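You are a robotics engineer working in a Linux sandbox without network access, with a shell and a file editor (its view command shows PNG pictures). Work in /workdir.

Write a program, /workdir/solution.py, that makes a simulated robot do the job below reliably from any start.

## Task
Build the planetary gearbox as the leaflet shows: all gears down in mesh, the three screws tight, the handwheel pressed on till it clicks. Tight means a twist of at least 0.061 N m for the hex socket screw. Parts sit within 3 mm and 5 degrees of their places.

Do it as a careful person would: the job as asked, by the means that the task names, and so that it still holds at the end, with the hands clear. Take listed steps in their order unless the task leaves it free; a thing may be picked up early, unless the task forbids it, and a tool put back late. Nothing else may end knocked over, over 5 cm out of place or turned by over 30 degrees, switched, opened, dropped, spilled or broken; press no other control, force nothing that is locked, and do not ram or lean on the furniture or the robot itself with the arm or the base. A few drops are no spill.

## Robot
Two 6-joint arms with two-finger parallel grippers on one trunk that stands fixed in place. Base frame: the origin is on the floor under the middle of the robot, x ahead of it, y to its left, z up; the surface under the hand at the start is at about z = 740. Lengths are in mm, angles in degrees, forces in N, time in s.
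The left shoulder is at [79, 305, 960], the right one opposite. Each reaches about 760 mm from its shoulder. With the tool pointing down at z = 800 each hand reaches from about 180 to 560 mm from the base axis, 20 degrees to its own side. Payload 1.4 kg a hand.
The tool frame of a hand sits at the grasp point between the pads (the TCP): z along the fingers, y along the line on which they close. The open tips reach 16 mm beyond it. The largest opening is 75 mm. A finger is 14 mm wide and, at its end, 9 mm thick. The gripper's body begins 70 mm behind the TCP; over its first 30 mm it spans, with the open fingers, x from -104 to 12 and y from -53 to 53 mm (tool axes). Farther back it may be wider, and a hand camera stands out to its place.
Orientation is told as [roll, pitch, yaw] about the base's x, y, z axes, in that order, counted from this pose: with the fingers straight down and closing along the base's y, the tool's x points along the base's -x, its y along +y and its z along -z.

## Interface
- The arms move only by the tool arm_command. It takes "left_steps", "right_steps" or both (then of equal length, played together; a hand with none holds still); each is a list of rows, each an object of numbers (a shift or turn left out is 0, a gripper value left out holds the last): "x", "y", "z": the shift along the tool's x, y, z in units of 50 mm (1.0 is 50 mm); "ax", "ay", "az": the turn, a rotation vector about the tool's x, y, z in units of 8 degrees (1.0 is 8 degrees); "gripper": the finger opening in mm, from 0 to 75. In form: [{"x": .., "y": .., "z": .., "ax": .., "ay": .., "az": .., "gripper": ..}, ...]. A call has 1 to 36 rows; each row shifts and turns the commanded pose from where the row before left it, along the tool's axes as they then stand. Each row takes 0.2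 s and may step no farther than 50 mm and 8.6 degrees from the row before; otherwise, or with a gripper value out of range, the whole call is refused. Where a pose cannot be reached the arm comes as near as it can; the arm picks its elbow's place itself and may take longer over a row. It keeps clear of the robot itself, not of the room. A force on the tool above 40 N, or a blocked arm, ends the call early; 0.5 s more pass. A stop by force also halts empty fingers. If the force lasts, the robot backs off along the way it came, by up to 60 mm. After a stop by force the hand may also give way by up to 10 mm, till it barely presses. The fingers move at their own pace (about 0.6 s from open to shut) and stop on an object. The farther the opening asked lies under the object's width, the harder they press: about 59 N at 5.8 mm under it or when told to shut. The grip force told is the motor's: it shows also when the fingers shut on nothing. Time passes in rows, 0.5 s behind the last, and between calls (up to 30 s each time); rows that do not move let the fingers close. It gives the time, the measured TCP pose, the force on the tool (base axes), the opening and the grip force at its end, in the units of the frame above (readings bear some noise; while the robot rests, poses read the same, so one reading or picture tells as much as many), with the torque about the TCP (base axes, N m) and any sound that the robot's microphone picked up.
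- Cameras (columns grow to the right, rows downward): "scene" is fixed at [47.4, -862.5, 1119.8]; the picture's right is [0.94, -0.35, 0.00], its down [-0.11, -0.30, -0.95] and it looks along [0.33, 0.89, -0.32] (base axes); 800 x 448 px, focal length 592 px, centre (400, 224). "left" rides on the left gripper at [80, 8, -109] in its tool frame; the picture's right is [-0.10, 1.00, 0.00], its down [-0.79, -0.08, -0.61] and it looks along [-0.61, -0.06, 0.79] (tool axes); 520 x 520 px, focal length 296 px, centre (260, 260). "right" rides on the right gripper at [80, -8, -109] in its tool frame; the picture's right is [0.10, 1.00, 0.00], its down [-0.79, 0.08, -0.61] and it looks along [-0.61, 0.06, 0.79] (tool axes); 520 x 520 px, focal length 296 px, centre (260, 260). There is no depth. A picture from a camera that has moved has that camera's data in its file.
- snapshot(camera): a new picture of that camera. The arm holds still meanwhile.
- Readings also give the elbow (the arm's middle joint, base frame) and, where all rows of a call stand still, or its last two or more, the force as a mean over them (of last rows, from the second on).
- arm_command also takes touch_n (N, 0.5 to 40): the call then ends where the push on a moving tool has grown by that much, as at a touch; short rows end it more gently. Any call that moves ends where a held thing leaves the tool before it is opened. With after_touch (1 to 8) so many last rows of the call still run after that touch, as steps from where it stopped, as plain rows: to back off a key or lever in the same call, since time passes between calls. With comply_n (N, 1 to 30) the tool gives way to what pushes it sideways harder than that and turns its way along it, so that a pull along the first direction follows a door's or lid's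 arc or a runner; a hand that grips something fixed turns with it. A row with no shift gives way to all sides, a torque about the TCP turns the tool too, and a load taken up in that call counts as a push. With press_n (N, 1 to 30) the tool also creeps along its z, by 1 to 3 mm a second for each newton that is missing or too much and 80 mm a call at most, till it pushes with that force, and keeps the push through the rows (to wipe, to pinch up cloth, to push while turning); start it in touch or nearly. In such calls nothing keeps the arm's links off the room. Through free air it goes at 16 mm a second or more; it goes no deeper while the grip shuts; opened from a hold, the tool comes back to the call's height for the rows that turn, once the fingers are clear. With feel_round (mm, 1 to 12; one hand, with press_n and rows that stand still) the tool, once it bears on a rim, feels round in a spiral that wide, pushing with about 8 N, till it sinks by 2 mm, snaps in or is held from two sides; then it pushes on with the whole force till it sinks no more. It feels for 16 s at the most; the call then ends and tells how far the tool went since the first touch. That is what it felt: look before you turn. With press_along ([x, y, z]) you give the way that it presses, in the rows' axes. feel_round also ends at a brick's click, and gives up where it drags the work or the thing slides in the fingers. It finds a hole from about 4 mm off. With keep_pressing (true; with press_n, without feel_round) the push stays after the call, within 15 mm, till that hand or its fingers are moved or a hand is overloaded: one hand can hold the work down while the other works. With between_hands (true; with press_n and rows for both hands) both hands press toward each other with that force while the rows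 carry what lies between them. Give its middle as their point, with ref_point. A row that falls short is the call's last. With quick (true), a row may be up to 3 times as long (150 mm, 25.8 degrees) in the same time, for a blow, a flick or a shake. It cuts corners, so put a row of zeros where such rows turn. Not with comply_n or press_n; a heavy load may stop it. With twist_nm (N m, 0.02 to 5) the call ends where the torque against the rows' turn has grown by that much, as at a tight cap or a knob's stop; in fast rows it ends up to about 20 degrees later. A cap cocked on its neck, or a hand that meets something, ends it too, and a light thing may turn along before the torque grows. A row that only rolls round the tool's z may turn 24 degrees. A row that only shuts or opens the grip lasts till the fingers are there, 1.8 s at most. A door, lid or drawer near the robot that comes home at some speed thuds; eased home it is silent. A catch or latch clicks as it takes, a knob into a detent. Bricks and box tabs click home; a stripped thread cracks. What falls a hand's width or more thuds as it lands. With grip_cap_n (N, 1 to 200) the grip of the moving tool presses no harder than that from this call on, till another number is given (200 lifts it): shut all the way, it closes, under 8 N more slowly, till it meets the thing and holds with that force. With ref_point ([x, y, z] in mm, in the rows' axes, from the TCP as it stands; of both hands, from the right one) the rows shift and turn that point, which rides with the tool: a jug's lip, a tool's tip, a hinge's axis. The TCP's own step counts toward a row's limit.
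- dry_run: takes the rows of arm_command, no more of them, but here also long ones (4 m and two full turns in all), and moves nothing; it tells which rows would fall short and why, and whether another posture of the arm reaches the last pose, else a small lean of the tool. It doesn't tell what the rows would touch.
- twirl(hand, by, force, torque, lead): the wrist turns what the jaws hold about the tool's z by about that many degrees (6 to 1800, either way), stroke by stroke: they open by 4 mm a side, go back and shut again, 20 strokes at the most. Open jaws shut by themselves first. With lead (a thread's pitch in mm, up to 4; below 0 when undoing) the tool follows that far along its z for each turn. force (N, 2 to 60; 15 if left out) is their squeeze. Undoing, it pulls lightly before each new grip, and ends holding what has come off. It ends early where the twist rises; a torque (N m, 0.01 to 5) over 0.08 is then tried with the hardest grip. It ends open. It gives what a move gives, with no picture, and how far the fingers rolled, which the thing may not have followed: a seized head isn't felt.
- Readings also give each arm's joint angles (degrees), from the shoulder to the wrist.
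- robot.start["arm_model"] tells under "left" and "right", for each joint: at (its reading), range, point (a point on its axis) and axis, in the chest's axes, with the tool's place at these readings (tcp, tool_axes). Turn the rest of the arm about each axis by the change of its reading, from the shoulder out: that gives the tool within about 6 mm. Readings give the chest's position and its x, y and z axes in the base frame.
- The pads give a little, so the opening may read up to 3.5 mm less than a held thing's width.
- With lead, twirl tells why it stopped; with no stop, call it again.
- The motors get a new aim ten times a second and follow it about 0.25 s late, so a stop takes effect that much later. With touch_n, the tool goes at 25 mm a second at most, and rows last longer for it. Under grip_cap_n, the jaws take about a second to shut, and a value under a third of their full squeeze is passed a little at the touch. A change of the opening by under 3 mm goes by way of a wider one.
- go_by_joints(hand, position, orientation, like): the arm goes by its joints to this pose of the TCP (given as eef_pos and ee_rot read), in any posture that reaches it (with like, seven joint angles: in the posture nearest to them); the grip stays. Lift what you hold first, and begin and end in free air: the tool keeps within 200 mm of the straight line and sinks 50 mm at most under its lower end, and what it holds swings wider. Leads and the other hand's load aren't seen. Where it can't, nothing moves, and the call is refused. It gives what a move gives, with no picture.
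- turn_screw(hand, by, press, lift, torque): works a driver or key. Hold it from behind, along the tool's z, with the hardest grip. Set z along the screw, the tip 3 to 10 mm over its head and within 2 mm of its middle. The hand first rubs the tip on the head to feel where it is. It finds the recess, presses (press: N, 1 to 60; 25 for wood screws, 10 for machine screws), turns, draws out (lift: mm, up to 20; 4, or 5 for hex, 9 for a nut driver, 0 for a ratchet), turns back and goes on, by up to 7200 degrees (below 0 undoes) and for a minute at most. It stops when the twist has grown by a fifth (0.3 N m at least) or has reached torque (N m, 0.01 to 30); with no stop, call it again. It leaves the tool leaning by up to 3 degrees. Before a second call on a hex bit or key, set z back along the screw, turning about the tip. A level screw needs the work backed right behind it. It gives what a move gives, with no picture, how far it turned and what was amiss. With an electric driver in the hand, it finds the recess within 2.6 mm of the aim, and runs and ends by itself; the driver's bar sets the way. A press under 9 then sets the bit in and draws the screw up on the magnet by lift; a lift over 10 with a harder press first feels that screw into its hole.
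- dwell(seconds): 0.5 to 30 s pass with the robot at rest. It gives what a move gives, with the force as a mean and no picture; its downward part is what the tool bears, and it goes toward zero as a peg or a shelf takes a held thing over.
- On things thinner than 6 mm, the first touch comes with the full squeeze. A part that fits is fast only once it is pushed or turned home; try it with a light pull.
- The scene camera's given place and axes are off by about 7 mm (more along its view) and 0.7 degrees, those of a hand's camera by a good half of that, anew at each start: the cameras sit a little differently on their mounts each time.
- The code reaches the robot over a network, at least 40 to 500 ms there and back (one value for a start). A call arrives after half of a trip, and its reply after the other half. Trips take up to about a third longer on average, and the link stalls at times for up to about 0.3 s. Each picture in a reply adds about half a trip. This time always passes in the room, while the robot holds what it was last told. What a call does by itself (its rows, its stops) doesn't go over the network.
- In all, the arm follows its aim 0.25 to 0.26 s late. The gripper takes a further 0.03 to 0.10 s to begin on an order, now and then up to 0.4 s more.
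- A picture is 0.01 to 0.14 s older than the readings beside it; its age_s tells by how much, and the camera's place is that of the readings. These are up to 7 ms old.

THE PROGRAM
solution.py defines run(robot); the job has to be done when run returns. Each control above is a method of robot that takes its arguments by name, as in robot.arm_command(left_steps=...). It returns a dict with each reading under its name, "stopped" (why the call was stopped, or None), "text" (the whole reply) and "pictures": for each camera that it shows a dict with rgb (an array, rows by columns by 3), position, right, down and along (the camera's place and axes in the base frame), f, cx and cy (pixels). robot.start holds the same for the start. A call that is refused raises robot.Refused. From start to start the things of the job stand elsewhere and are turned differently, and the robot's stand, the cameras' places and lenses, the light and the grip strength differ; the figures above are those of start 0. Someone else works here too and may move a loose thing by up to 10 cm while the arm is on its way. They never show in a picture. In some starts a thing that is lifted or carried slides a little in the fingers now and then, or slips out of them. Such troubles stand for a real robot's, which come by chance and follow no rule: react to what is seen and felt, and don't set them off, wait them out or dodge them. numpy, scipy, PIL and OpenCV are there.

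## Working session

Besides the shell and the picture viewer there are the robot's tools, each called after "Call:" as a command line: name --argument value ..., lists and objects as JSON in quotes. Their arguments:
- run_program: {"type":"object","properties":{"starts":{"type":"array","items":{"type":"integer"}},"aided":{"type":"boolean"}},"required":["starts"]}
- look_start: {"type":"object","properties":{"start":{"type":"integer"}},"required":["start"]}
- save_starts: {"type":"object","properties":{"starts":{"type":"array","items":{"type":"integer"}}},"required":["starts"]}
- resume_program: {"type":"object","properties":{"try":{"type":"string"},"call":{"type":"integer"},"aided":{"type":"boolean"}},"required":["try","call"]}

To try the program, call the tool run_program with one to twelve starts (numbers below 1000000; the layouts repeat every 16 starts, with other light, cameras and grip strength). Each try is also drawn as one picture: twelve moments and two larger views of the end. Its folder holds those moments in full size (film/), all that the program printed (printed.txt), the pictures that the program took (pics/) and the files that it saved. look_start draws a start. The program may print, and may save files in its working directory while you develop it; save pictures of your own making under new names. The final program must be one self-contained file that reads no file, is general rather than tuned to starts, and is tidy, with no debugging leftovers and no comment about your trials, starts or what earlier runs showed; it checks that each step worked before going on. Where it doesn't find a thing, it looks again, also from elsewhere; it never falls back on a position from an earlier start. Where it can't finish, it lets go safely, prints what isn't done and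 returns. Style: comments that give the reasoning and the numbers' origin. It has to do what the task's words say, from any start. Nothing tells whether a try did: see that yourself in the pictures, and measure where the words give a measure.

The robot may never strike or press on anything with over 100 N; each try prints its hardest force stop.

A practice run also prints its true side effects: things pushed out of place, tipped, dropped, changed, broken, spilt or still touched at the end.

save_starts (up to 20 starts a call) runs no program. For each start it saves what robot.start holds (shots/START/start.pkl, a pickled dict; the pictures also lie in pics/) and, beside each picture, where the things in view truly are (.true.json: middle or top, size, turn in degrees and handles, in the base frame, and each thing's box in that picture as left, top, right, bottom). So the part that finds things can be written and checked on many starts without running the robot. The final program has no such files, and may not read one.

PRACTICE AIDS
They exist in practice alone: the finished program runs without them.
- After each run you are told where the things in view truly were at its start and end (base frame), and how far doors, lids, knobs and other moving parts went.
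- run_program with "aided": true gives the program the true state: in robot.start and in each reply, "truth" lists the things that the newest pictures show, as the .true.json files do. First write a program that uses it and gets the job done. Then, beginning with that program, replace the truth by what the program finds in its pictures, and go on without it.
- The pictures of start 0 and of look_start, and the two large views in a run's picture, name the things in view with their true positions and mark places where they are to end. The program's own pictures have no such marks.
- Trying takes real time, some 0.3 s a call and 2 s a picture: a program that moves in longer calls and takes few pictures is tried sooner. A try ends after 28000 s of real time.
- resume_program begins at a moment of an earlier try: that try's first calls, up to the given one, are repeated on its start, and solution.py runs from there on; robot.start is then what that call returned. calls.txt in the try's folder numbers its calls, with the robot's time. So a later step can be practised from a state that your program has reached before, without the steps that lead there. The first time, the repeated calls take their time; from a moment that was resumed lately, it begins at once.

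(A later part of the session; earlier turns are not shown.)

```bash
cd /workdir && cat src/30_parts.py src/40_hand.py
```

```text
# ---------------------------------------------------------------- the parts
# Sizes were measured in close pictures. A part's own frame lies in the middle of its underside;
# its x goes through a tooth (through a gap of the ring, along an arm of the keeper).

def disc(radius, x=0.0, y=0.0):
    return circle(radius, 0, 40)[:, :2] + [x, y]


def box(x0, x1, y0, y1):
    return np.array([[x0, y0], [x1, y0], [x1, y1], [x0, y1]], float)


def toothed(count, flank):
    """Outline of a gear; flank lists (radius, half width) from a tooth's foot to its tip."""
    radii, widths = np.array(flank, float).T
    angles = np.degrees(widths / radii)
    angles = np.concatenate([-angles, angles[::-1]]) + np.arange(count)[:, None] * 360.0 / count
    return polar(np.concatenate([radii, radii[::-1]]), angles)[..., :2].reshape(-1, 2)


def three_arms(length, half_width, hub):
    end = polar(half_width, np.arange(-90, 91, 45.0))[:, :2] + [length - half_width, 0]
    root = np.degrees(np.arcsin(half_width / hub))
    arm = np.vstack([end, polar(hub, np.linspace(root, 120 - root, 3))[:, :2]])
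    return np.vstack([arm @ rz(angle)[:2, :2].T for angle in POST_ANGLES])


def channels(rgb, sigma=0.6):
    return np.moveaxis(blur(rgb, sigma) + 6, -1, 0)


def blue(rgb):
    r, g, b = channels(rgb)
    return np.maximum(b - 0.7 * r - 0.5 * g, 0)


def yellow(rgb):
    r, g, b = channels(rgb)
    return np.maximum(np.minimum(g, 1.8 * r - g) - 1.2 * b, 0) * ramp(g / r, 0.64, 0.74) * ramp(b / g, 0.6, 0.46)


def orange(rgb):
    r, g, b = channels(rgb)
    return np.maximum(r - 0.9 * g - 0.6 * b, 0) * ramp(g / r, 0.8, 0.7) * ramp(b / g, 0.9, 0.75)


def red(rgb):
    r, g, b = channels(rgb)
    return np.maximum(r - 1.6 * g, 0) * ramp(b / g, 0.65, 0.8)


def white(rgb):
    r, g, b = channels(rgb)
    return np.maximum(np.minimum(r, 3 * b - 2 * r), 0)


def bright(rgb):
    return np.log(channels(rgb, 0.4).mean(0) / 6)


def dark(rgb):
    """How much darker a spot is than what lies round it."""
    r = channels(rgb, 0.4)[0]
    return 1 - r / cv2.morphologyEx(blur(r, 1.0), cv2.MORPH_CLOSE, np.ones((25, 25), np.uint8))


class Kind:
    """A kind of part: a stack of prisms (bottom, top, outlines, shade of the side, shade of the top)."""

    def __init__(self, name, count, tint, layers, period=0.0, margin=3.0, fine=0.25):
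        self.name, self.count, self.tint, self.layers = name, count, tint, layers
        self.period = period            # the turn after which it looks the same; 0 if it is round
        self.margin, self.fine = margin, fine
        self.height = max(layer[1] for layer in layers)
        self.radius = max(np.linalg.norm(np.vstack(layer[2]), axis=1).max() for layer in layers)

    def hull(self, pose, grown=0.0):
        rims = [circle(np.linalg.norm(np.vstack(outlines), axis=1).max() + grown, z, 16)
                for bottom, top, outlines, _, _ in self.layers for z in (0 if bottom == top else bottom, top)]
        return pose.at(np.vstack(rims))

    def solids(self, pose, grown=0.0):
        """Convex solids that together cover the part; the ring and the keeper leave room to look past them."""
        if self.radius < 30:
            return [self.hull(pose, grown)]
        if self.period < 120:
            pieces = [np.vstack([polar(r, a + np.array([0, 10, 20])) for r in (46 - grown, 57.5 + grown)])
                      for a in range(0, 360, 20)]
        else:
            arm = np.column_stack([box(-5, 54 + grown, -10 - grown, 10 + grown), np.zeros(4)])
            pieces = [arm @ rz(angle).T for angle in POST_ANGLES]
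        return [pose.at(np.vstack([piece, piece + UP * self.height])) for piece in pieces]

    def draw(self, eye, yaw, half, step):
        """The part's tops, its sides and its surroundings, as a camera at eye casts them on the plane at mid-height."""
        size = 2 * round(half / step) + 1
        canvas = np.zeros((2 * size, 2 * size, 3), np.uint8)
        slope = flat(eye) / max(eye[2] - self.height, 1.0)
        for bottom, top, outlines, side, face in self.layers:
            outlines = [points @ rz(yaw)[:2, :2].T for points in outlines]
            for z in np.linspace(bottom, top, 1 + int(np.ceil((top - bottom) * slope / max(step, 0.5)))):
                grow = (eye[2] - self.height / 2) / (eye[2] - z)
                cast = [np.rint((((points - eye[:2]) * grow + eye[:2]) * 2 / step + size - 0.5) * 16).astype(np.int32)
                        for points in outlines]
                cv2.fillPoly(canvas, cast, (int(250 * face), 0, 1) if z == top else (0, int(250 * side), 1), shift=4)
        shades = cv2.resize(canvas[..., :2].astype(np.float32) / 250, (size, size), interpolation=cv2.INTER_AREA)
        support = cv2.distanceTransform(1 - canvas[::2, ::2, 2], cv2.DIST_L2, 3) <= self.margin / step
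        return shades, support.astype(np.float32)

    def match(self, view, image, mask, pose, reach, step, yaws, gain=1.0):
        """The best of the poses near this one, by correlation over what is not hidden.

        How bright the sides are against the tops depends on the light: gain is the factor on the
        sides' shade, and the result tells in .gain which one would have fitted best.
        """
        eye = pose.inverse().at(view.camera.p)
        plane = pose @ Pose([0, 0, self.height / 2])
        half = self.radius + self.margin + 1 + self.height / 2 * min(flat(eye) / max(eye[2] - self.height, 1), 3)
        wide = (round(half / step) + round(reach / step) + 1) * step
        patch = view.from_above(image, plane, wide, step)
        seen = (view.from_above(mask, plane, wide, step) > 0.99).astype(np.float32)
        patch = patch * seen / max(float((patch * seen).max()), 1e-6)

        def total(a, b):
            return cv2.matchTemplate(a, b, cv2.TM_CCORR)
        results = []
        for yaw in yaws:
            faces, support = self.draw(eye, yaw, half, step)
            faces = blur(faces, 0.9 / view.scale(pose.p) / step)
            shades = (faces[..., 0] + gain * faces[..., 1]) * support
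            n, both = total(seen, support) + 1e-3, total(patch, shades)
            found, wanted = total(patch, support), total(seen, shades)
            spread = (total(patch * patch, support) - found ** 2 / n) * (total(seen, shades ** 2) - wanted ** 2 / n)
            share = wanted / shades.sum()
            scores = (both - found * wanted / n) / np.sqrt(np.maximum(spread, 0) + (0.004 * n) ** 2) * (share > 0.2)
            column, row, score = peak(scores)
            results.append((score, column, row, share[round(row), round(column)], yaw, faces, support))
        best = int(np.argmax([result[0] for result in results]))
        score, column, row, share, yaw, faces, support = results[best]
        if 0 < best < len(yaws) - 1:
            a, c = results[best - 1][0], results[best + 1][0]
            yaw += (yaws[1] - yaws[0]) * 0.5 * (a - c) / min(a - 2 * score + c, -1e-9)
        window = np.s_[round(row):round(row) + len(support), round(column):round(column) + len(support)]
        used = seen[window] * support > 0
        tops, sides, _ = np.linalg.lstsq(np.column_stack([faces[used], support[used]]), patch[window][used], rcond=None)[0]
        middle = (len(scores) - 1) / 2
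        pose = pose @ Pose([(column - middle) * step, (row - middle) * step, 0], rz(yaw))
        pose.score, pose.share, pose.gain = score, float(share), float(np.clip(sides / max(tops, 1e-3), 0.3, 2.2))
        return pose

    def fit(self, view, pose, reach=6.0, hidden=(), any_yaw=True, coarse=False):
        """The part's pose in a view, sought in the plane of the given one; with .score and visible .share."""
        image, mask = view.tinted(self.tint), view.free_of(hidden).astype(np.float32)
        step = max(0.8 / view.scale(pose.p), self.radius / 60, reach / 60)
        count = int(np.ceil(np.radians(self.period) * self.radius / max(2 * step, 1.2))) if any_yaw else 0
        count = min(count, 20)
        yaws = np.arange(count) * self.period / count if count > 1 else [0.0]
        pose = self.match(view, image, mask, pose, reach, step, yaws)
        if coarse:
            return pose
        notch = self.period / count if count > 1 else min(self.period / 6, 3.0)
        for spread in (notch, 0, notch / 2):
            pose = self.match(view, image, mask, pose, max(2 * step, 1.0), self.fine,
                              [-spread, 0, spread] if spread else [0.0], pose.gain)
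        return pose


def gear(count, flank, end, height, side, more=()):
    """The layers of a gear. Its teeth taper over 2.5 mm at both faces, from this flank to that at the end."""
    between = (np.array(flank) + end) / 2
    levels = (0, 1.2, 2.5, height - 2.5, height - 1.2, height)
    return [(bottom, top, [*more, toothed(count, shape)], side, 1)
            for bottom, top, shape in zip(levels, levels[1:], (end, between, flank, between, end))]


PLANET = Kind("planet", 3, blue, gear(18, [(15.4, 1.7), (18, 1.35), (19.6, 0.7)], [(15.4, 1.3), (17.4, 0.6), (18.9, 0.3)],
                                      14, 0.5, [disc(7)]), period=20)
SUN = Kind("sun gear", 1, yellow, gear(12, [(9.4, 1.5), (12, 1.35), (13.6, 0.65)], [(9.4, 1.2), (11.4, 0.6), (12.9, 0.3)], 14, 0.9)
           + [(14, 26, [disc(4.8)], 0.9, 1), (26, 38, [disc(4)], 0.9, 1)], period=30)
RING = Kind("ring gear", 1, orange, gear(48, [(46.4, 2.3), (48, 1.75), (50.5, 0.85)], [(47.1, 2.7), (48.6, 2.4), (50.5, 1.2)],
                                         15, 0.5, [disc(57)]), period=7.5, fine=0.4)
KEEPER = Kind("keeper", 1, white, [
    (0, 8, [three_arms(54, 8, 13.5), disc(5.4)] + [disc(2.75, *polar(30, a)[:2]) for a in POST_ANGLES], 0.5, 1)],
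    period=120, fine=0.3)
HANDWHEEL = Kind("handwheel", 1, red, [(0, 13, [disc(16.5)], 0.7, 1), (13, 16, [disc(15.5)], 0.7, 1)])
# A bearing's steel mirrors its surroundings; the dark seal between its rings is what shows steadily.
BEARING = Kind("bearing", 3, bright, [(7, 7, [disc(11), disc(4.2)], 1, 1), (6.6, 6.6, [disc(9.25), disc(6)], 0.2, 0.2)],
               margin=0, fine=0.2)
SCREW = Kind("screw", 3, dark, [(0, 10, [disc(2.5)], 1, 1), (10, 15, [disc(4)], 1, 0.9)], fine=0.2)
PARTS = (BEARING, SUN, PLANET, RING, KEEPER, SCREW, HANDWHEEL)

# The board that carries the bearings and the key's holder; its frame lies on the bench under the key.
BOARD_TOP, HOLDER_TOP, HANDLE_BOTTOM, HANDLE_TOP = 12.0, 60.0, 108.0, 135.0
PEGS = [(15.0, 55.0 + 46 * k) for k in range(3)]
HANDLE = Kind("key", 1, red, [(0, HANDLE_TOP - HANDLE_BOTTOM, [box(-36, 36, -10, 10)], 0.7, 1)], period=180, fine=1.0)
BOARD = Kind("board", 1, dark, [
    (0, BOARD_TOP, [box(-57, 39, -33, 176)], 1, 0),
    (BOARD_TOP, BOARD_TOP, [disc(2.8, -31, 75 + 38 * k) for k in range(3)], 1, 1),
    (BOARD_TOP, 18, [disc(6, *peg) for peg in PEGS], 0.8, 0.8),
    (18, 23, [disc(3.5, *peg) for peg in PEGS], 0.8, 0.8),
    (BOARD_TOP, HOLDER_TOP, [disc(10.5)], 0.7, 0.7)], period=360, fine=1.0)


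def wood(rgb):
    r, g, b = channels(rgb, 1.0)
    return (b < 0.86 * g) & (b > 0.42 * g) & (g > 0.72 * r) & (g < r)


def wood_level(view):
    """How bright the bench is in this picture."""
    return float(np.median(np.append(view.rgb[..., 0][view.tinted(wood) > 0], 150)))


def blobs(mask):
    """Middle, area and longest extent (pixels) of each patch in a mask."""
    _, _, stats, middles = cv2.connectedComponentsWithStats(mask.astype(np.uint8))
    return zip(middles[1:], stats[1:, 4], stats[1:, 2:4].max(1))


def hunches(view, kind, z):
    """Places where a patch of the right colour and size suggests a part that stands at height z."""
    image = view.tinted(kind.tint) * view.free
    if kind is BEARING:
        mask = cv2.morphologyEx((view.tinted(white) > 25).astype(np.uint8), cv2.MORPH_CLOSE, np.ones((5, 5)))
        mask = (mask > 0) & (view.free > 0)
    elif kind is SCREW:
        mask = (image > 0.55) & (view.tinted(white) < 60)
    elif kind is KEEPER:
        mask = image > 0.7 * wood_level(view)
    else:
        mask = image > 12
    for middle, area, extent in blobs(mask):
        place = view.locate(middle, z + kind.height / 2)
        size = view.scale(place) * np.hypot(2 * kind.radius, kind.height)
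        if 0.4 * size < extent < 1.7 * size and area > 0.03 * size ** 2 and flat(place - view.camera.p) < 620:
            yield Pose([place[0], place[1], z])


def wood_around(view, kind, pose):
    """The share of wood in what lies round a part; the leaflet's drawings have none."""
    around = pose.at(np.vstack([circle(kind.radius + gap, 0) for gap in (6, 12)]))
    open_view = view.shows(around, view.free_of([kind.hull(pose, 2)]))
    return np.mean(sample(view.tinted(wood), view.project(around[open_view]))) if open_view.sum() > 8 else 0.0


def sightings(view, kind, z):
    """The parts of one kind that a view shows, roughly."""
    found = []
    for guess in hunches(view, kind, z):
        if kind is HANDLE or wood_around(view, kind, guess) > 0.4:
            pose = kind.fit(view, guess, 0.8 * kind.radius + 2, coarse=True)
            if pose.score > 0.6 and pose.share > 0.45:
                pose.view, pose.weight = view, (pose.score - 0.5) * pose.share * min(view.scale(pose.p), 1.0)
                found.append(pose)
    return found


def agree(poses, within):
    """Merge sightings of the same thing; those that most pictures bear out come first."""
    groups = []
    for pose in sorted(poses, key=lambda pose: -pose.weight):
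        group = next((group for group in groups if flat(group[0].p - pose.p) < within), None)
        if group is None:
            groups.append([pose])
        else:
            group.append(pose)
    merged = []
    for group in groups:
        weights = np.array([pose.weight for pose in group])
        pose = Pose(np.average([pose.p for pose in group], 0, weights ** 2), group[0].R)
        pose.weight, pose.group = weights.sum(), group
        merged.append(pose)
    return sorted(merged, key=lambda pose: -pose.weight)

# ---------------------------------------------------------------- the arms
# Friction makes each joint stop short of its command (degrees, measured from the readings).
TRAIL_DOWN = np.array([0.35, 0.65, 0.35, -0.35, 0.0, 0.0])       # on a straight way down
TRAIL_UP = np.array([0.0, -0.8, -0.85, 0.6, 0.0, 0.0])
WRIST_FRICTION = 0.4
SWING_BACK = 1.0                # the first joint comes from this far aside, so that it always trails the same way
SWING_PLAY = 0.17               # its gear's play to either side, which the readings do not show
STIFFNESS = np.array([40.0, 40.0, 40.0, 10.0, 10.0, 10.0])      # N m per radian, from pressing on the bench
# The robot keeps the corners of the gripper's body and of its camera ahead of these x (found by dry runs).
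BODY_CORNERS = np.array([[x, y, z] for x in (12, -104) for y in (-53, 53) for z in (-70, -100)] + [[96, 0, -122]], float)
BODY_LIMITS = np.array([174.0] * 8 + [112.0])


class Hand:
    """One arm. Poses given to and by it are true ones: the readings, corrected by the calibration."""

    def __init__(self, robot, name):
        self.robot, self.name = robot, name
        self.side = 1 if name == "right" else -1
        self.offsets, self.mount = np.zeros(6), camera_mount(self.side)
        self.fingers, self.sightings = None, []
        self.thing = self.hold = None       # the part that it holds, and the tool's pose in that part's frame
        self.q, self.play = None, 0.0
        self.read(robot.start)
        self.aim = self.q.copy()            # the commanded joint angles
        self.trail = TRAIL_DOWN             # how far they lay beyond the readings after the last way down
        self.touching = False

    def read(self, reply):
        self.reply = reply
        axes = Rotation.from_euler("xyz", reply[self.name + "_ee_rot"], degrees=True).as_matrix() @ DOWN
        q = inverse(Pose(reply[self.name + "_eef_pos"], axes), self.side)
        if q is None:
            q = np.delete(reply[self.name + "_joint angles"], 2)
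        if self.q is not None:
            self.play = np.clip(q[0] - self.q[0], -SWING_PLAY, SWING_PLAY)
        q[0] -= self.play
        self.q = q
        self.opening = reply[self.name + "_opening"]
        self.force = np.array(reply[self.name + "_force"])
        [note("  sound", k, str(v)[:200]) for k, v in reply.items() if "sound" in k or "hear" in k]
        return reply

    def true_pose(self, q):
        return forward(q + self.offsets, self.side)

    @property
    def pose(self):
        return self.true_pose(self.q)

    def joints(self, pose):
        """The readings at which the tool truly has this pose, or None."""
        q = inverse(pose, self.side)
        return None if q is None else q - self.offsets

    def spare(self, pose):
        """How far a pose is from being out of reach: degrees of a joint, or half the mm to the robot's stand."""
        q = self.joints(pose)
        if q is None:
            return -90.0
        return min(leeway(q), float(np.min(forward(q, self.side).at(BODY_CORNERS)[:, 0] - BODY_LIMITS)) / 2)

    def outward(self, place):
        """The yaw at which the camera lies between this place and the arm's first axis."""
        return heading(place - shoulder(self.side))

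    def look(self):
        return View(self, self.robot.snapshot(camera=self.name)["pictures"][self.name])

    def send(self, aims, grip=None, **options):
        """Command these joint angles one row each, in as many calls as it takes."""
        for first in range(0, len(aims), 36):
            rows, last = [], forward(self.aim, self.side)
            for aim in aims[first:first + 36]:
                pose = forward(aim, self.side)
                shift, turned = last.R.T @ (pose.p - last.p) / 50, turn_vector(last.R.T @ pose.R) / 8
                rows.append(dict(zip(("x", "y", "z", "ax", "ay", "az"), map(float, [*shift, *turned]))))
                if grip is not None:
                    rows[-1]["gripper"] = float(grip)
                last, self.aim = pose, np.array(aim)
            reply = self.read(self.robot.arm_command(**{self.name + "_steps": rows}, **options))
            if reply["stopped"] or "short" in reply["text"] or "press_n" in options:
                self.aim = self.q.copy()        # the robot has set its commanded pose to the measured one
                note("  cut", reply["stopped"], [line[:200] for line in reply["text"].split("\n") if "short" in line])
                break
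        return reply

    def jump(self, aim):
        """Command joint angles outright; rows only add to the last command, so their errors pile up."""
        pose = forward(aim, self.side)
        angles = Rotation.from_matrix(pose.R @ DOWN).as_euler("xyz", degrees=True)
        try:
            self.read(self.robot.go_by_joints(hand=self.name, position=pose.p.tolist(), orientation=angles.tolist(),
                                              like=np.insert(aim, 2, 0).tolist()))
            self.aim = np.array(aim)
        except self.robot.Refused:
            note("jump refused", aim)
            self.send(self.rows_to(self.aim, aim, 15.0))

    def rows_to(self, start, goal, step):
        """Joint angles on the way from one set to another, at most step mm and 8 degrees apart."""
        a, b = forward(start, self.side), forward(goal, self.side)
        way = [forward(start + (goal - start) * share, self.side) for share in np.linspace(0, 1, 9)]
        length = 8 * max(np.linalg.norm(u.p - v.p) for u, v in zip(way, way[1:]))
        angle = 8 * max(np.linalg.norm(turn_vector(u.R.T @ v.R)) for u, v in zip(way, way[1:]))
        count = int(np.ceil(max(length / step, angle / 8, 1)))
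        aims = []
        for share in np.arange(1, count + 1) / count:
            q = start + (goal - start) * share
            pose = forward(q, self.side)
            # Joint space never leaves the reach; short ways are made straight, long ones level.
            straight = a.p + (b.p - a.p) * share
            place = straight if flat(b.p - a.p) < 60 else np.append(pose.p[:2], straight[2])
            better = inverse(Pose(place, pose.R), self.side)
            aims.append(better if leeway(better) > 0 else q)
        return aims

    def go(self, *poses, step=30.0, grip=None, rest=1):
        """Move through these poses; friction leaves the tool up to about 8 mm short."""
        aims = [self.aim]
        for pose in poses:
            goal = self.joints(pose)
            if leeway(goal) < -2:
                raise Trouble("a place is out of reach")
            aims += self.rows_to(aims[-1], np.clip(goal, LOWEST, HIGHEST), step)
        return self.send(aims[1:] + [aims[-1]] * rest, grip)

    def set_grip(self, opening, **options):
        return self.send([self.aim], opening, **options)

    def toward(self, q, place):
        """Joint angles like q, but with the TCP at this place; the last two joints and the pitch are kept."""
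        ways = np.array([[0, 0, 0, 0, 0, 0], [1, 0, 0, 0, 0, 0], [0, 1, 0, -1, 0, 0], [0, 0, 1, -1, 0, 0]], float)
        for _ in range(5):
            places = self.true_pose(q + 0.01 * ways).p
            slopes = (places[1:] - places[0]).T * 100
            q = q + np.clip(np.linalg.lstsq(slopes, place - places[0], rcond=0.02)[0], -15, 15) @ ways[1:]
        return q

    def lifted(self, q, height):
        return self.toward(q, self.true_pose(q).p + UP * height)

    def descend(self, goal, beyond=0.0, push=0.0, height=32.0, grip=None):
        """Come straight down to a pose, go on beyond it, and press with push (N) on what is in the way.

        The joints stick and slip in short moves. Only on a long, steady way down do they trail by the
        same amount each time, so each correction is made by going up and coming down again.
        """
        wanted = self.joints(goal)
        if leeway(wanted) < 0:
            raise Trouble("a place is out of reach")
        if self.touching:
            self.rise(goal.p[2] + height / 2 - self.pose.p[2])
        aim = self.lifted(wanted, height) - [SWING_BACK, 0, 0, 0, 0, 0]
        for joint in (4, 5):
            error = wanted[joint] - self.q[joint]
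            aim[joint] = wanted[joint] + np.sign(error) * WRIST_FRICTION if abs(error) > 0.4 else self.q[joint]
        self.jump(aim)
        # What the wrist's last joints still lack is made up for by the others.
        wanted[4:] = self.q[4:]
        wanted = self.toward(wanted, goal.p)
        heights = np.linspace(height, -beyond, 1 + int(np.ceil((height + beyond) / 3.5)))[1:]
        aims = [self.lifted(wanted, z) + self.trail for z in heights]
        aims += [aims[-1] + self.thrust(wanted, push * share) for share in (0.3, 0.6, 1.0) if push]
        self.send(aims + aims[-1:], grip)
        self.touching = beyond > 0
        if not self.touching:
            self.trail = self.trail + 0.6 * (self.aim - self.q - self.trail) * [1, 1, 1, 1, 0, 0]

    def thrust(self, q, force):
        """How far the command must lie beyond these joint angles to push straight down with this force."""
        levers = (self.true_pose(q).p[2] - self.true_pose(q + 0.01 * np.eye(6)).p[:, 2]) / np.radians(0.01) / 1000
        return np.degrees(force * levers / STIFFNESS)

    def press(self, depth, force):
        """Go on straight down by this depth from where the tool stands, and push there."""
        wanted = self.lifted(self.q, -depth)
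        aims = self.rows_to(self.aim, wanted + self.trail + self.thrust(wanted, force), 4.0)
        self.touching = True
        return self.send(aims + aims[-1:])

    def rise(self, height, step=10.0, grip=None):
        """Go straight up from where the tool stands."""
        level = self.q + TRAIL_UP + [self.play, 0, 0, 0, 0, 0]
        aims = self.rows_to(self.aim, level, 15.0)
        self.touching = False
        return self.send(aims + self.rows_to(level, self.lifted(level, max(height, 1)), step), grip)

    def ease(self):
        """Take the push off, without moving."""
        aim = self.q + 0.5 * self.trail
        return self.send(self.rows_to(self.aim, aim, 10.0))
```

```bash
cd /workdir && cat src/50_room.py src/55_grasp.py src/60_job.py
```

```text
# ---------------------------------------------------------------- free room

def along_line(corners, spacing):
    """Points on a chain of straight lines, at most spacing apart."""
    corners = np.array(corners, float)
    return np.vstack([np.linspace(a, b, 2 + int(np.linalg.norm(b - a) / spacing)) for a, b in zip(corners, corners[1:])])


def gripper_points(opening):
    """Points on the gripper's underside in the tool frame (from the description and from pictures)."""
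    points = []
    for sign in (1, -1):
        for tip, knee, root in ((0, 0, 0), (7, 10, 25)):
            edge = [(7, root, -53), (7, knee, -18), (6, tip, TIP), (-6, tip, TIP), (-21, tip, -1), (-62, knee, -38),
                    (-100, knee, -66)]
            points.append((along_line(edge, 5) + [0, opening / 2, 0]) * [1, sign, 1])
    for z in (-68, -100):
        points.append(along_line([(12, -50, z), (12, 50, z), (-104, 50, z), (-104, -50, z), (12, -50, z)], 10))
    points.append(along_line([(-45, -50, -68), (-45, 50, -68)], 10))
    points.append(circle(90, -150, 36) - [TCP_FROM_WRIST[0], 0, 0])                 # the wrist's motor
    for y in (-18, 0, 18):                                                          # the camera on its bar
        points.append(along_line([(10, y / 2, -117), (64, y, -117), (80, y, -106), (96, y, -122)], 8))
    return np.vstack(points)


class Room:
    """What stands on the bench, as upright blocks with rounded corners, and the leaflets behind them."""

    def __init__(self, backdrop):
        self.backdrop = backdrop
        self.blocks = []

    def add(self, pose, top, radius=0.0, at=(0, 0), half=(0, 0), hollow=-1e3):
        """A block in the frame of a pose: a box of these half sizes, grown by radius, with a round hollow."""
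        self.blocks.append([*pose.at([*at, top]), np.radians(pose.yaw), *half, radius, hollow])

    def add_part(self, kind, pose):
        if kind is KEEPER:
            for angle in POST_ANGLES:
                self.add(pose @ Pose([0, 0, 0], rz(angle)), kind.height, 8, (23, 0), (23, 0))
        elif kind is RING:
            self.add(pose, kind.height, kind.radius, hollow=46)
        elif kind is SUN:
            self.add(pose, 14, kind.radius)
            self.add(pose, kind.height, 5)
        else:
            self.add(pose, kind.height, kind.radius)

    def add_base(self, base):
        self.add(base, DISC_TOP, DISC_RADIUS)
        self.add(base, POST_TOP, 3)
        for angle in POST_ANGLES:
            self.add(base, POST_TOP, 4, polar(POST_CIRCLE, angle)[:2])

    def add_board(self, board):
        self.add(board, BOARD_TOP, 0, (-9, 71.5), (48, 104.5))
        self.add(board, HOLDER_TOP, 10.5)
        self.add(board, HANDLE_TOP, 0, half=(36, 10))
        for peg in PEGS:
            self.add(board, 18, 6, peg)
            self.add(board, 23, 3.5, peg)

    def gaps(self, points, floor=0.0):
        """Distance from each point to the nearest thing that is higher than floor; below 0 inside it."""
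        blocks = np.array([block for block in self.blocks if block[2] > floor + 0.5])
        x, y, top, yaw, half_x, half_y, radius, hollow = blocks.T
        dx, dy = points[:, :1] - x, points[:, 1:2] - y
        u = np.abs(dx * np.cos(yaw) + dy * np.sin(yaw)) - half_x
        v = np.abs(dy * np.cos(yaw) - dx * np.sin(yaw)) - half_y
        beside = np.hypot(np.maximum(u, 0), np.maximum(v, 0)) + np.minimum(np.maximum(u, v), 0) - radius
        beside, above = np.maximum(beside, hollow - np.hypot(dx, dy)), points[:, 2:] - top
        gaps = np.hypot(np.maximum(beside, 0), np.maximum(above, 0)) + np.minimum(np.maximum(beside, above), 0)
        # The leaflets lean back by about 32 degrees from the upright.
        before = np.interp(points[:, 1], *self.backdrop) - points[:, 0]
        return np.minimum(gaps.min(1), 0.85 * before + 0.53 * (points[:, 2] - TABLE))

    def clearance(self, tool, opening, floor=0.0):
        """How free a gripper is at this pose. Its upper parts are less well known and must keep farther off."""
        points = gripper_points(opening)
        return float(np.min(self.gaps(tool.at(points), floor) - 5 * ramp(points[:, 2], -20, -60)))


class Bench:
    """A map of where the views show bare wood, and where the white leaflets begin behind the parts."""
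    STEP, MIDDLE, HALF = 5.0, Pose([600, 0, TABLE]), 700

    def __init__(self, views):
        def laid_flat(view, mask):
            return view.from_above(mask.astype(np.float32) * view.free, self.MIDDLE, self.HALF, self.STEP)
        seen = sum(laid_flat(view, view.free) for view in views)
        self.wood = sum(laid_flat(view, view.tinted(wood)) for view in views) / np.maximum(seen, 1)
        paper = sum(laid_flat(view, view.tinted(white) > 0.9 * wood_level(view)) for view in views)
        ticks = np.arange(len(seen)) * self.STEP - self.HALF
        sheets = (paper > self.wood * seen) & (ticks + self.MIDDLE.p[0] > 400)
        sheets = cv2.morphologyEx(sheets.astype(np.uint8), cv2.MORPH_CLOSE, np.ones((7, 7)))
        sheets = cv2.morphologyEx(sheets, cv2.MORPH_OPEN, np.ones((15, 7)))         # wider than any part
        front = np.argmax(sheets, 1)
        # A leaflet stands on the bench; pale floor beyond the bench's end has no wood before it.
        standing = sheets.any(1) & (self.wood[np.arange(len(front)), front - 8] > 0.5)
        standing = cv2.blur(standing[:, None].astype(np.float32), (1, 21))[:, 0] > 0.45
        front = np.where(standing & sheets.any(1), ticks[front] + self.MIDDLE.p[0], 1200.0)
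        self.backdrop = ticks, cv2.erode(front[:, None], np.ones((5, 1)))[:, 0] - self.STEP

    def bare(self, points):
        return np.nan_to_num(sample(self.wood, (points[..., :2] - self.MIDDLE.p[:2] + self.HALF) / self.STEP))

# ---------------------------------------------------------------- grasps

class Grip:
    """How a kind of part is held: where on the part, how wide it is there, and how high the fingertips end."""

    def __init__(self, width, tips, gap, at=0.0, ways=(0.0,), straddle=None):
        self.width, self.tips, self.at, self.ways = width, tips, at, ways
        self.opening = straddle or width + 2 * gap      # wide enough for the tips to reach the ground beside it


# at is the distance from the part's middle along its x; ways are the tool's yaws in the part's frame.
GRIPS = {
    BEARING: Grip(22, 0.5, 5),
    SUN: Grip(9.6, 16.5, 7, straddle=42),       # by the shaft: the teeth must stay free
    PLANET: Grip(39, 1.5, 6),                   # the pads close on two teeth each
    RING: Grip(10.5, 2, 7, 51.7, (90, -90)),    # by its wall; it is wider than the gripper
    KEEPER: Grip(16, 0.7, 6, 23),               # across an arm, with the hub toward the camera
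    SCREW: Grip(8.5, 10.3, 7),                  # by the head
    HANDWHEEL: Grip(33, 1.5, 7),
}
LEANS = (0, 7, -7, 14, -14, -21, 21, 28, 35, 42, 48)
HOVER = 45.0


def holding(kind, yaw, lean):
    """The tool's pose in a part's frame."""
    grip = GRIPS[kind]
    # A leaning finger ends in a corner 5 mm off its middle, and should meet the part 3 mm above that.
    height = grip.tips + TIP * np.cos(np.radians(lean)) + 5 * abs(np.sin(np.radians(lean)))
    back = (height - grip.tips - 3) * np.tan(np.radians(lean))
    return Pose(polar(-back, yaw, height) + [grip.at, 0, 0], tool_axes(yaw, lean))


def alike(kind, pose):
    """All the poses in which a part looks the same."""
    return [pose @ Pose([0, 0, 0], rz(angle)) for angle in np.arange(0, 360, kind.period or 7.5)]


def nearest_alike(kind, pose, yaw):
    return pose @ Pose([0, 0, 0], rz(yaw - pose.yaw + wrap(pose.yaw - yaw, kind.period or 1e-3)))


def within_reach(hand, pose):
    """High poses reach less far, so they are drawn in toward the shoulder."""
    for _ in range(25):
        if leeway(hand.joints(pose)) > 1:
            break
        pose = pose.moved(polar(-8, hand.outward(pose.p)))
    return pose


def effort(hand, room, tool, openings, floor):
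    """How awkward a tool pose and the way down to it are; infinite where they are not possible."""
    spare = hand.spare(tool)
    if spare > 2:
        spare = min(spare, hand.spare(tool.moved(UP * (HOVER + 10))))
    if spare <= 2:
        return np.inf
    clear = min(room.clearance(tool, opening, floor) for opening in openings)
    if clear < -1:
        return np.inf
    swing = wrap(tool.yaw + 180 - hand.outward(tool.p))
    return 3 * ramp(spare, 14, 2) ** 2 + 6 * ramp(clear, 6, -1) ** 2 + 0.4 * (swing / 90) ** 2


def best_pick(hand, room, thing, lean, way):
    """The least effort to take a thing with this lean, and the thing's pose that goes with it."""
    hold, grip = holding(thing.kind, way, lean), GRIPS[thing.kind]
    options = []
    for pose in alike(thing.kind, thing.pose):
        tool = pose @ hold
        cost = effort(hand, room, tool.moved(-UP * grip.tips), (grip.width, grip.opening), pose.p[2])
        if cost < np.inf:
            eye = (tool @ hand.mount).p
            for rise in (0, HOVER):         # the key may stand between the camera and the part
                cost += 0.7 * (room.gaps(np.linspace(pose.p + UP * 40, eye + UP * rise, 20)).min() < 5)
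        options.append((cost, pose))
    return min(options, key=lambda option: option[0])


def best_place(hand, room, kind, seats, hold, floor=0.0):
    """The least effort to set a held part on one of these seats, and that seat as the part should lie."""
    openings = GRIPS[kind].width, GRIPS[kind].width + 7
    options = [(effort(hand, room, pose @ hold, openings, floor), pose) for seat in seats for pose in alike(kind, seat)]
    return min(options, key=lambda option: option[0])


def clear_way(hand, room, goal, opening, load=None):
    """Poses that lead the hand to a goal, as low as the things on the bench allow; load: points in the tool frame."""
    start = hand.pose
    points = gripper_points(opening)[::3]
    points = points if load is None else np.vstack([points, load])
    ways = []
    for z in range(int(min(start.p[2], goal.p[2])), 975, 15):
        way = [within_reach(hand, Pose([*pose.p[:2], max(z, pose.p[2])], pose.R)) for pose in (start, goal)]
        if min(leeway(hand.joints(pose)) for pose in way) < -2:
            continue
        aims = hand.rows_to(hand.joints(way[0]), hand.joints(way[1]), 20)
        # On its way the tool sags by up to 12 mm and cuts the corners.
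        clear = min(room.gaps(hand.true_pose(q).at(points) - UP * 12).min() for q in aims)
        if clear > 12:
            return way
        ways.append((clear, way))
    if not ways or max(clear for clear, _ in ways) < 0:
        raise Trouble("there is no clear way")
    return max(ways, key=lambda way: way[0])[1]

# ---------------------------------------------------------------- the job

class Thing:
    """A part and where it is: on the bench, or once it is built in, in the base's frame."""

    def __init__(self, kind, pose):
        self.kind, self.pose = kind, pose


class Missing(Trouble):
    """A part is not where it was thought to be."""

    def __init__(self, thing):
        super().__init__(f"the {thing.kind.name} was lost from sight")
        self.thing = thing


# Heights of a part's underside in the base's frame: at rest, where it has to find its seat's mouth,
# and where it first meets anything.
HEIGHTS = {
    BEARING: (10.7, 28.0, 28.0),        # on a collar; the post
    SUN: (10.7, 21.0, 21.0),            # on a collar; the pin
    PLANET: (10.9, 17.7, 28.0),         # on its bearing; that bearing's rim; the post
    RING: (10.0, 22.0, 25.0),           # on the disc; the planets' teeth
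    KEEPER: (25.0, 28.0, 48.7),         # the posts sink 3 mm into it; the sun's shaft
    SCREW: (27.5, 33.0, 33.0),          # on the mouth of a post's thread; the keeper
    HANDWHEEL: (42.0, 48.7, 48.7),      # on the sun's shaft
}


class Job:
    def __init__(self, robot):
        self.robot = robot
        self.hands = [Hand(robot, "right"), Hand(robot, "left")]
        self.start_views = {hand.name: View(hand, robot.start["pictures"][hand.name]) for hand in self.hands}
        self.views = []                 # the wide pictures in which parts are looked for
        self.base = self.board = self.bench = None
        self.loose, self.built = [], []

    def park(self, hand):
        hand.go(Pose([270, -380 * hand.side, 950], tool_axes(0)), step=45, rest=0)

    def first_look(self, hand):
        """Wide pictures from the bench's near edge, where nothing tall stands; they also show the fingers."""
        views = [self.start_views[hand.name]]
        for x, y, yaw in ((265, 380, -10), (265, 260, 0), (275, 140, 15)):
            hand.go(Pose([x, -y * hand.side, 935], tool_axes(yaw * hand.side)), step=45, rest=2)
            views.append(hand.look())
        hand.fingers = views[0], finger_edges(views)
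        calibrate([hand], Pose([0, 0, TABLE]))
        for view in views:
            view.update()
        self.views += views
        return views

    def sight_base(self, view, near=None):
        """Add a view of the base to its hand's calibration, if it shows well."""
        base, score = spot_base(view, near)
        if score < 0.45:
            return False
        base = fit_base(view, base, doubt=10, tilt_doubt=3, find_yaw=True)
        if base is None or base.posts_seen < 2 or base.rim_points < 45:
            return False
        view.hand.sightings.append((view.q, view.camera.inverse() @ base))
        self.base = calibrate([hand for hand in self.hands if hand.sightings], self.base or
                              Pose([*base.p[:2], TABLE], rz(base.yaw)))
        return True

    def study_base(self, hand):
        """Look at the base from several sides and heights, which tells the arm's joint offsets apart."""
        for swing, ahead, height, lean in ((0, 20, 170, 0), (-50, 40, 130, 0), (-85, 30, 90, 0), (0, 45, 90, 0),
                                           (50, 40, 130, 0), (85, 30, 90, 0), (0, -20, 150, 20)):
            yaw = hand.outward(self.base.p) + swing
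            place = self.base.p + polar(ahead, yaw, height)
            while leeway(hand.joints(Pose(place, tool_axes(yaw, lean)))) < 6:
                # Too far for this arm: look from nearer its shoulder, with the tool leaning a little.
                place = place - polar(10, hand.outward(place))
                lean = min(lean + 1.5, 25)
                yaw = heading(self.base.p - place + polar(110, yaw))
            while hand.spare(Pose(place, tool_axes(yaw, lean))) < 3 and place[0] < 300:
                place = place + [10, 0, 0]
            hand.go(Pose(place, tool_axes(yaw, lean)), grip=75, rest=2)
            view = hand.look()
            ok = self.sight_base(view, self.base.p)
            note("base", hand.name, swing, place, ok, hand.offsets, self.base.p, self.base.yaw)
            self.views.append(view)

    def wide_look(self, hand):
        """Pictures of the bench from above, with shut fingers, which hide less."""
        for x, y, yaw in ((250, 130, 25), (390, 90, 25), (440, 250, 0), (400, 400, -15), (250, 380, -10)):
            hand.go(Pose([x, -y * hand.side, 945], tool_axes(yaw * hand.side, 3)), step=45, grip=0, rest=2)
            self.views.append(hand.look())

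    def survey(self):
        self.park(self.hands[1])
        for hand in self.hands:
            for view in self.first_look(hand)[::-1]:
                view.update()
                if self.sight_base(view):
                    break
            self.park(hand)
        if self.base is None:
            raise Trouble("the base was not found")
        for hand in self.hands:
            self.study_base(hand)
            self.wide_look(hand)
            self.park(hand)
        for view in self.views:
            view.update()

    def take_stock(self):
        """Find the loose parts, the board and the leaflets; parts seen from several places refine the calibration."""
        seen = {kind: [pose for view in self.views for pose in sightings(view, kind, TABLE)]
                for kind in PARTS if kind is not BEARING}
        marks = [[(pose.view, pose.at([0, 0, kind.height / 2])) for pose in best.group if pose.share > 0.8]
                 for kind in seen for best in agree(seen[kind], 30)[:kind.count]]
        rays = [(pose, pose.view.project(pose.at([0, 0, kind.height / 2])), kind.height / 2)
                for kind in seen for pose in seen[kind]]
        self.base = calibrate(self.hands, self.base, [mark for mark in marks if len(mark) > 1])
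        for view in self.views:
            view.update()
        for pose, pixel, height in rays:
            pose.p = pose.view.locate(pixel, TABLE + height) - UP * height
        self.bench = Bench(self.views)
        seen[BEARING] = [pose for view in self.views for pose in sightings(view, BEARING, TABLE + BOARD_TOP)]
        self.board = self.find_board(agree(seen[BEARING], 12)[:3])
        self.loose = []
        for kind in PARTS:
            found = [pose for pose in agree(seen[kind], 10 + kind.radius / 4) if self.plausible(kind, pose)]
            self.loose += [Thing(kind, pose) for pose in found[:kind.count]]
        self.area = cv2.convexHull(np.float32([thing.pose.p[:2] for thing in self.loose] + [self.base.p[:2]]))
        for thing in self.loose:
            note("stock", thing.kind.name, thing.pose.p, thing.pose.weight)

    def plausible(self, kind, pose):
        """Pegs, holes and posts look like screws, but no part lies inside another thing."""
        if kind is BEARING:
            return True
        return self.room().gaps(pose.at([[0, 0, 1.0]]))[0] > 0 and (kind is RING or len(pose.group) > 1)

    def find_board(self, bearings):
        """The board's pose, from the key's red handle and then from the board's own dark edges and pegs."""
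        handles = agree([pose for view in self.views for pose in sightings(view, HANDLE, TABLE + HANDLE_BOTTOM)], 25)
        if not handles or not bearings:
            raise Trouble("the board with the key was not found")
        handle = handles[0]
        side = np.sign(np.median([handle.inverse().at(pose.p)[1] for pose in bearings]))
        guess = Pose([*handle.p[:2], TABLE], rz(handle.yaw + (0 if side > 0 else 180)))
        fits = []
        for view in sorted(self.views, key=lambda view: flat(view.camera.p - guess.p)):
            if view.shows(guess.at(np.column_stack([BOARD.layers[0][2][0], np.zeros(4)]))).sum() > 2 and len(fits) < 4:
                image, mask = view.tinted(dark), view.free_of([HANDLE.hull(handle)]).astype(np.float32)
                pose = BOARD.match(view, image, mask, guess, 20, 2.0, np.arange(-8, 8.1, 2))
                fits.append(BOARD.match(view, image, mask, pose, 3, 1.0, [-1, 0, 1]))
        fits = [pose for pose in fits if pose.score > 0.4]
        note("board", guess.p, guess.yaw, [(f.p, f.yaw, f.score) for f in fits])
        if not fits:
            return guess
        return Pose(np.median([pose.p for pose in fits], 0),
                    guess.R @ rz(np.median([wrap(pose.yaw - guess.yaw) for pose in fits])))

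    def room(self, without=None):
        room = Room(self.bench.backdrop)
        room.add_base(self.base)
        room.add_board(self.board)
        for thing in self.loose:
            if thing is not without:
                room.add_part(thing.kind, thing.pose)
        for thing in self.built:
            if thing is not without:
                room.add_part(thing.kind, self.base @ thing.pose)
        return room
```

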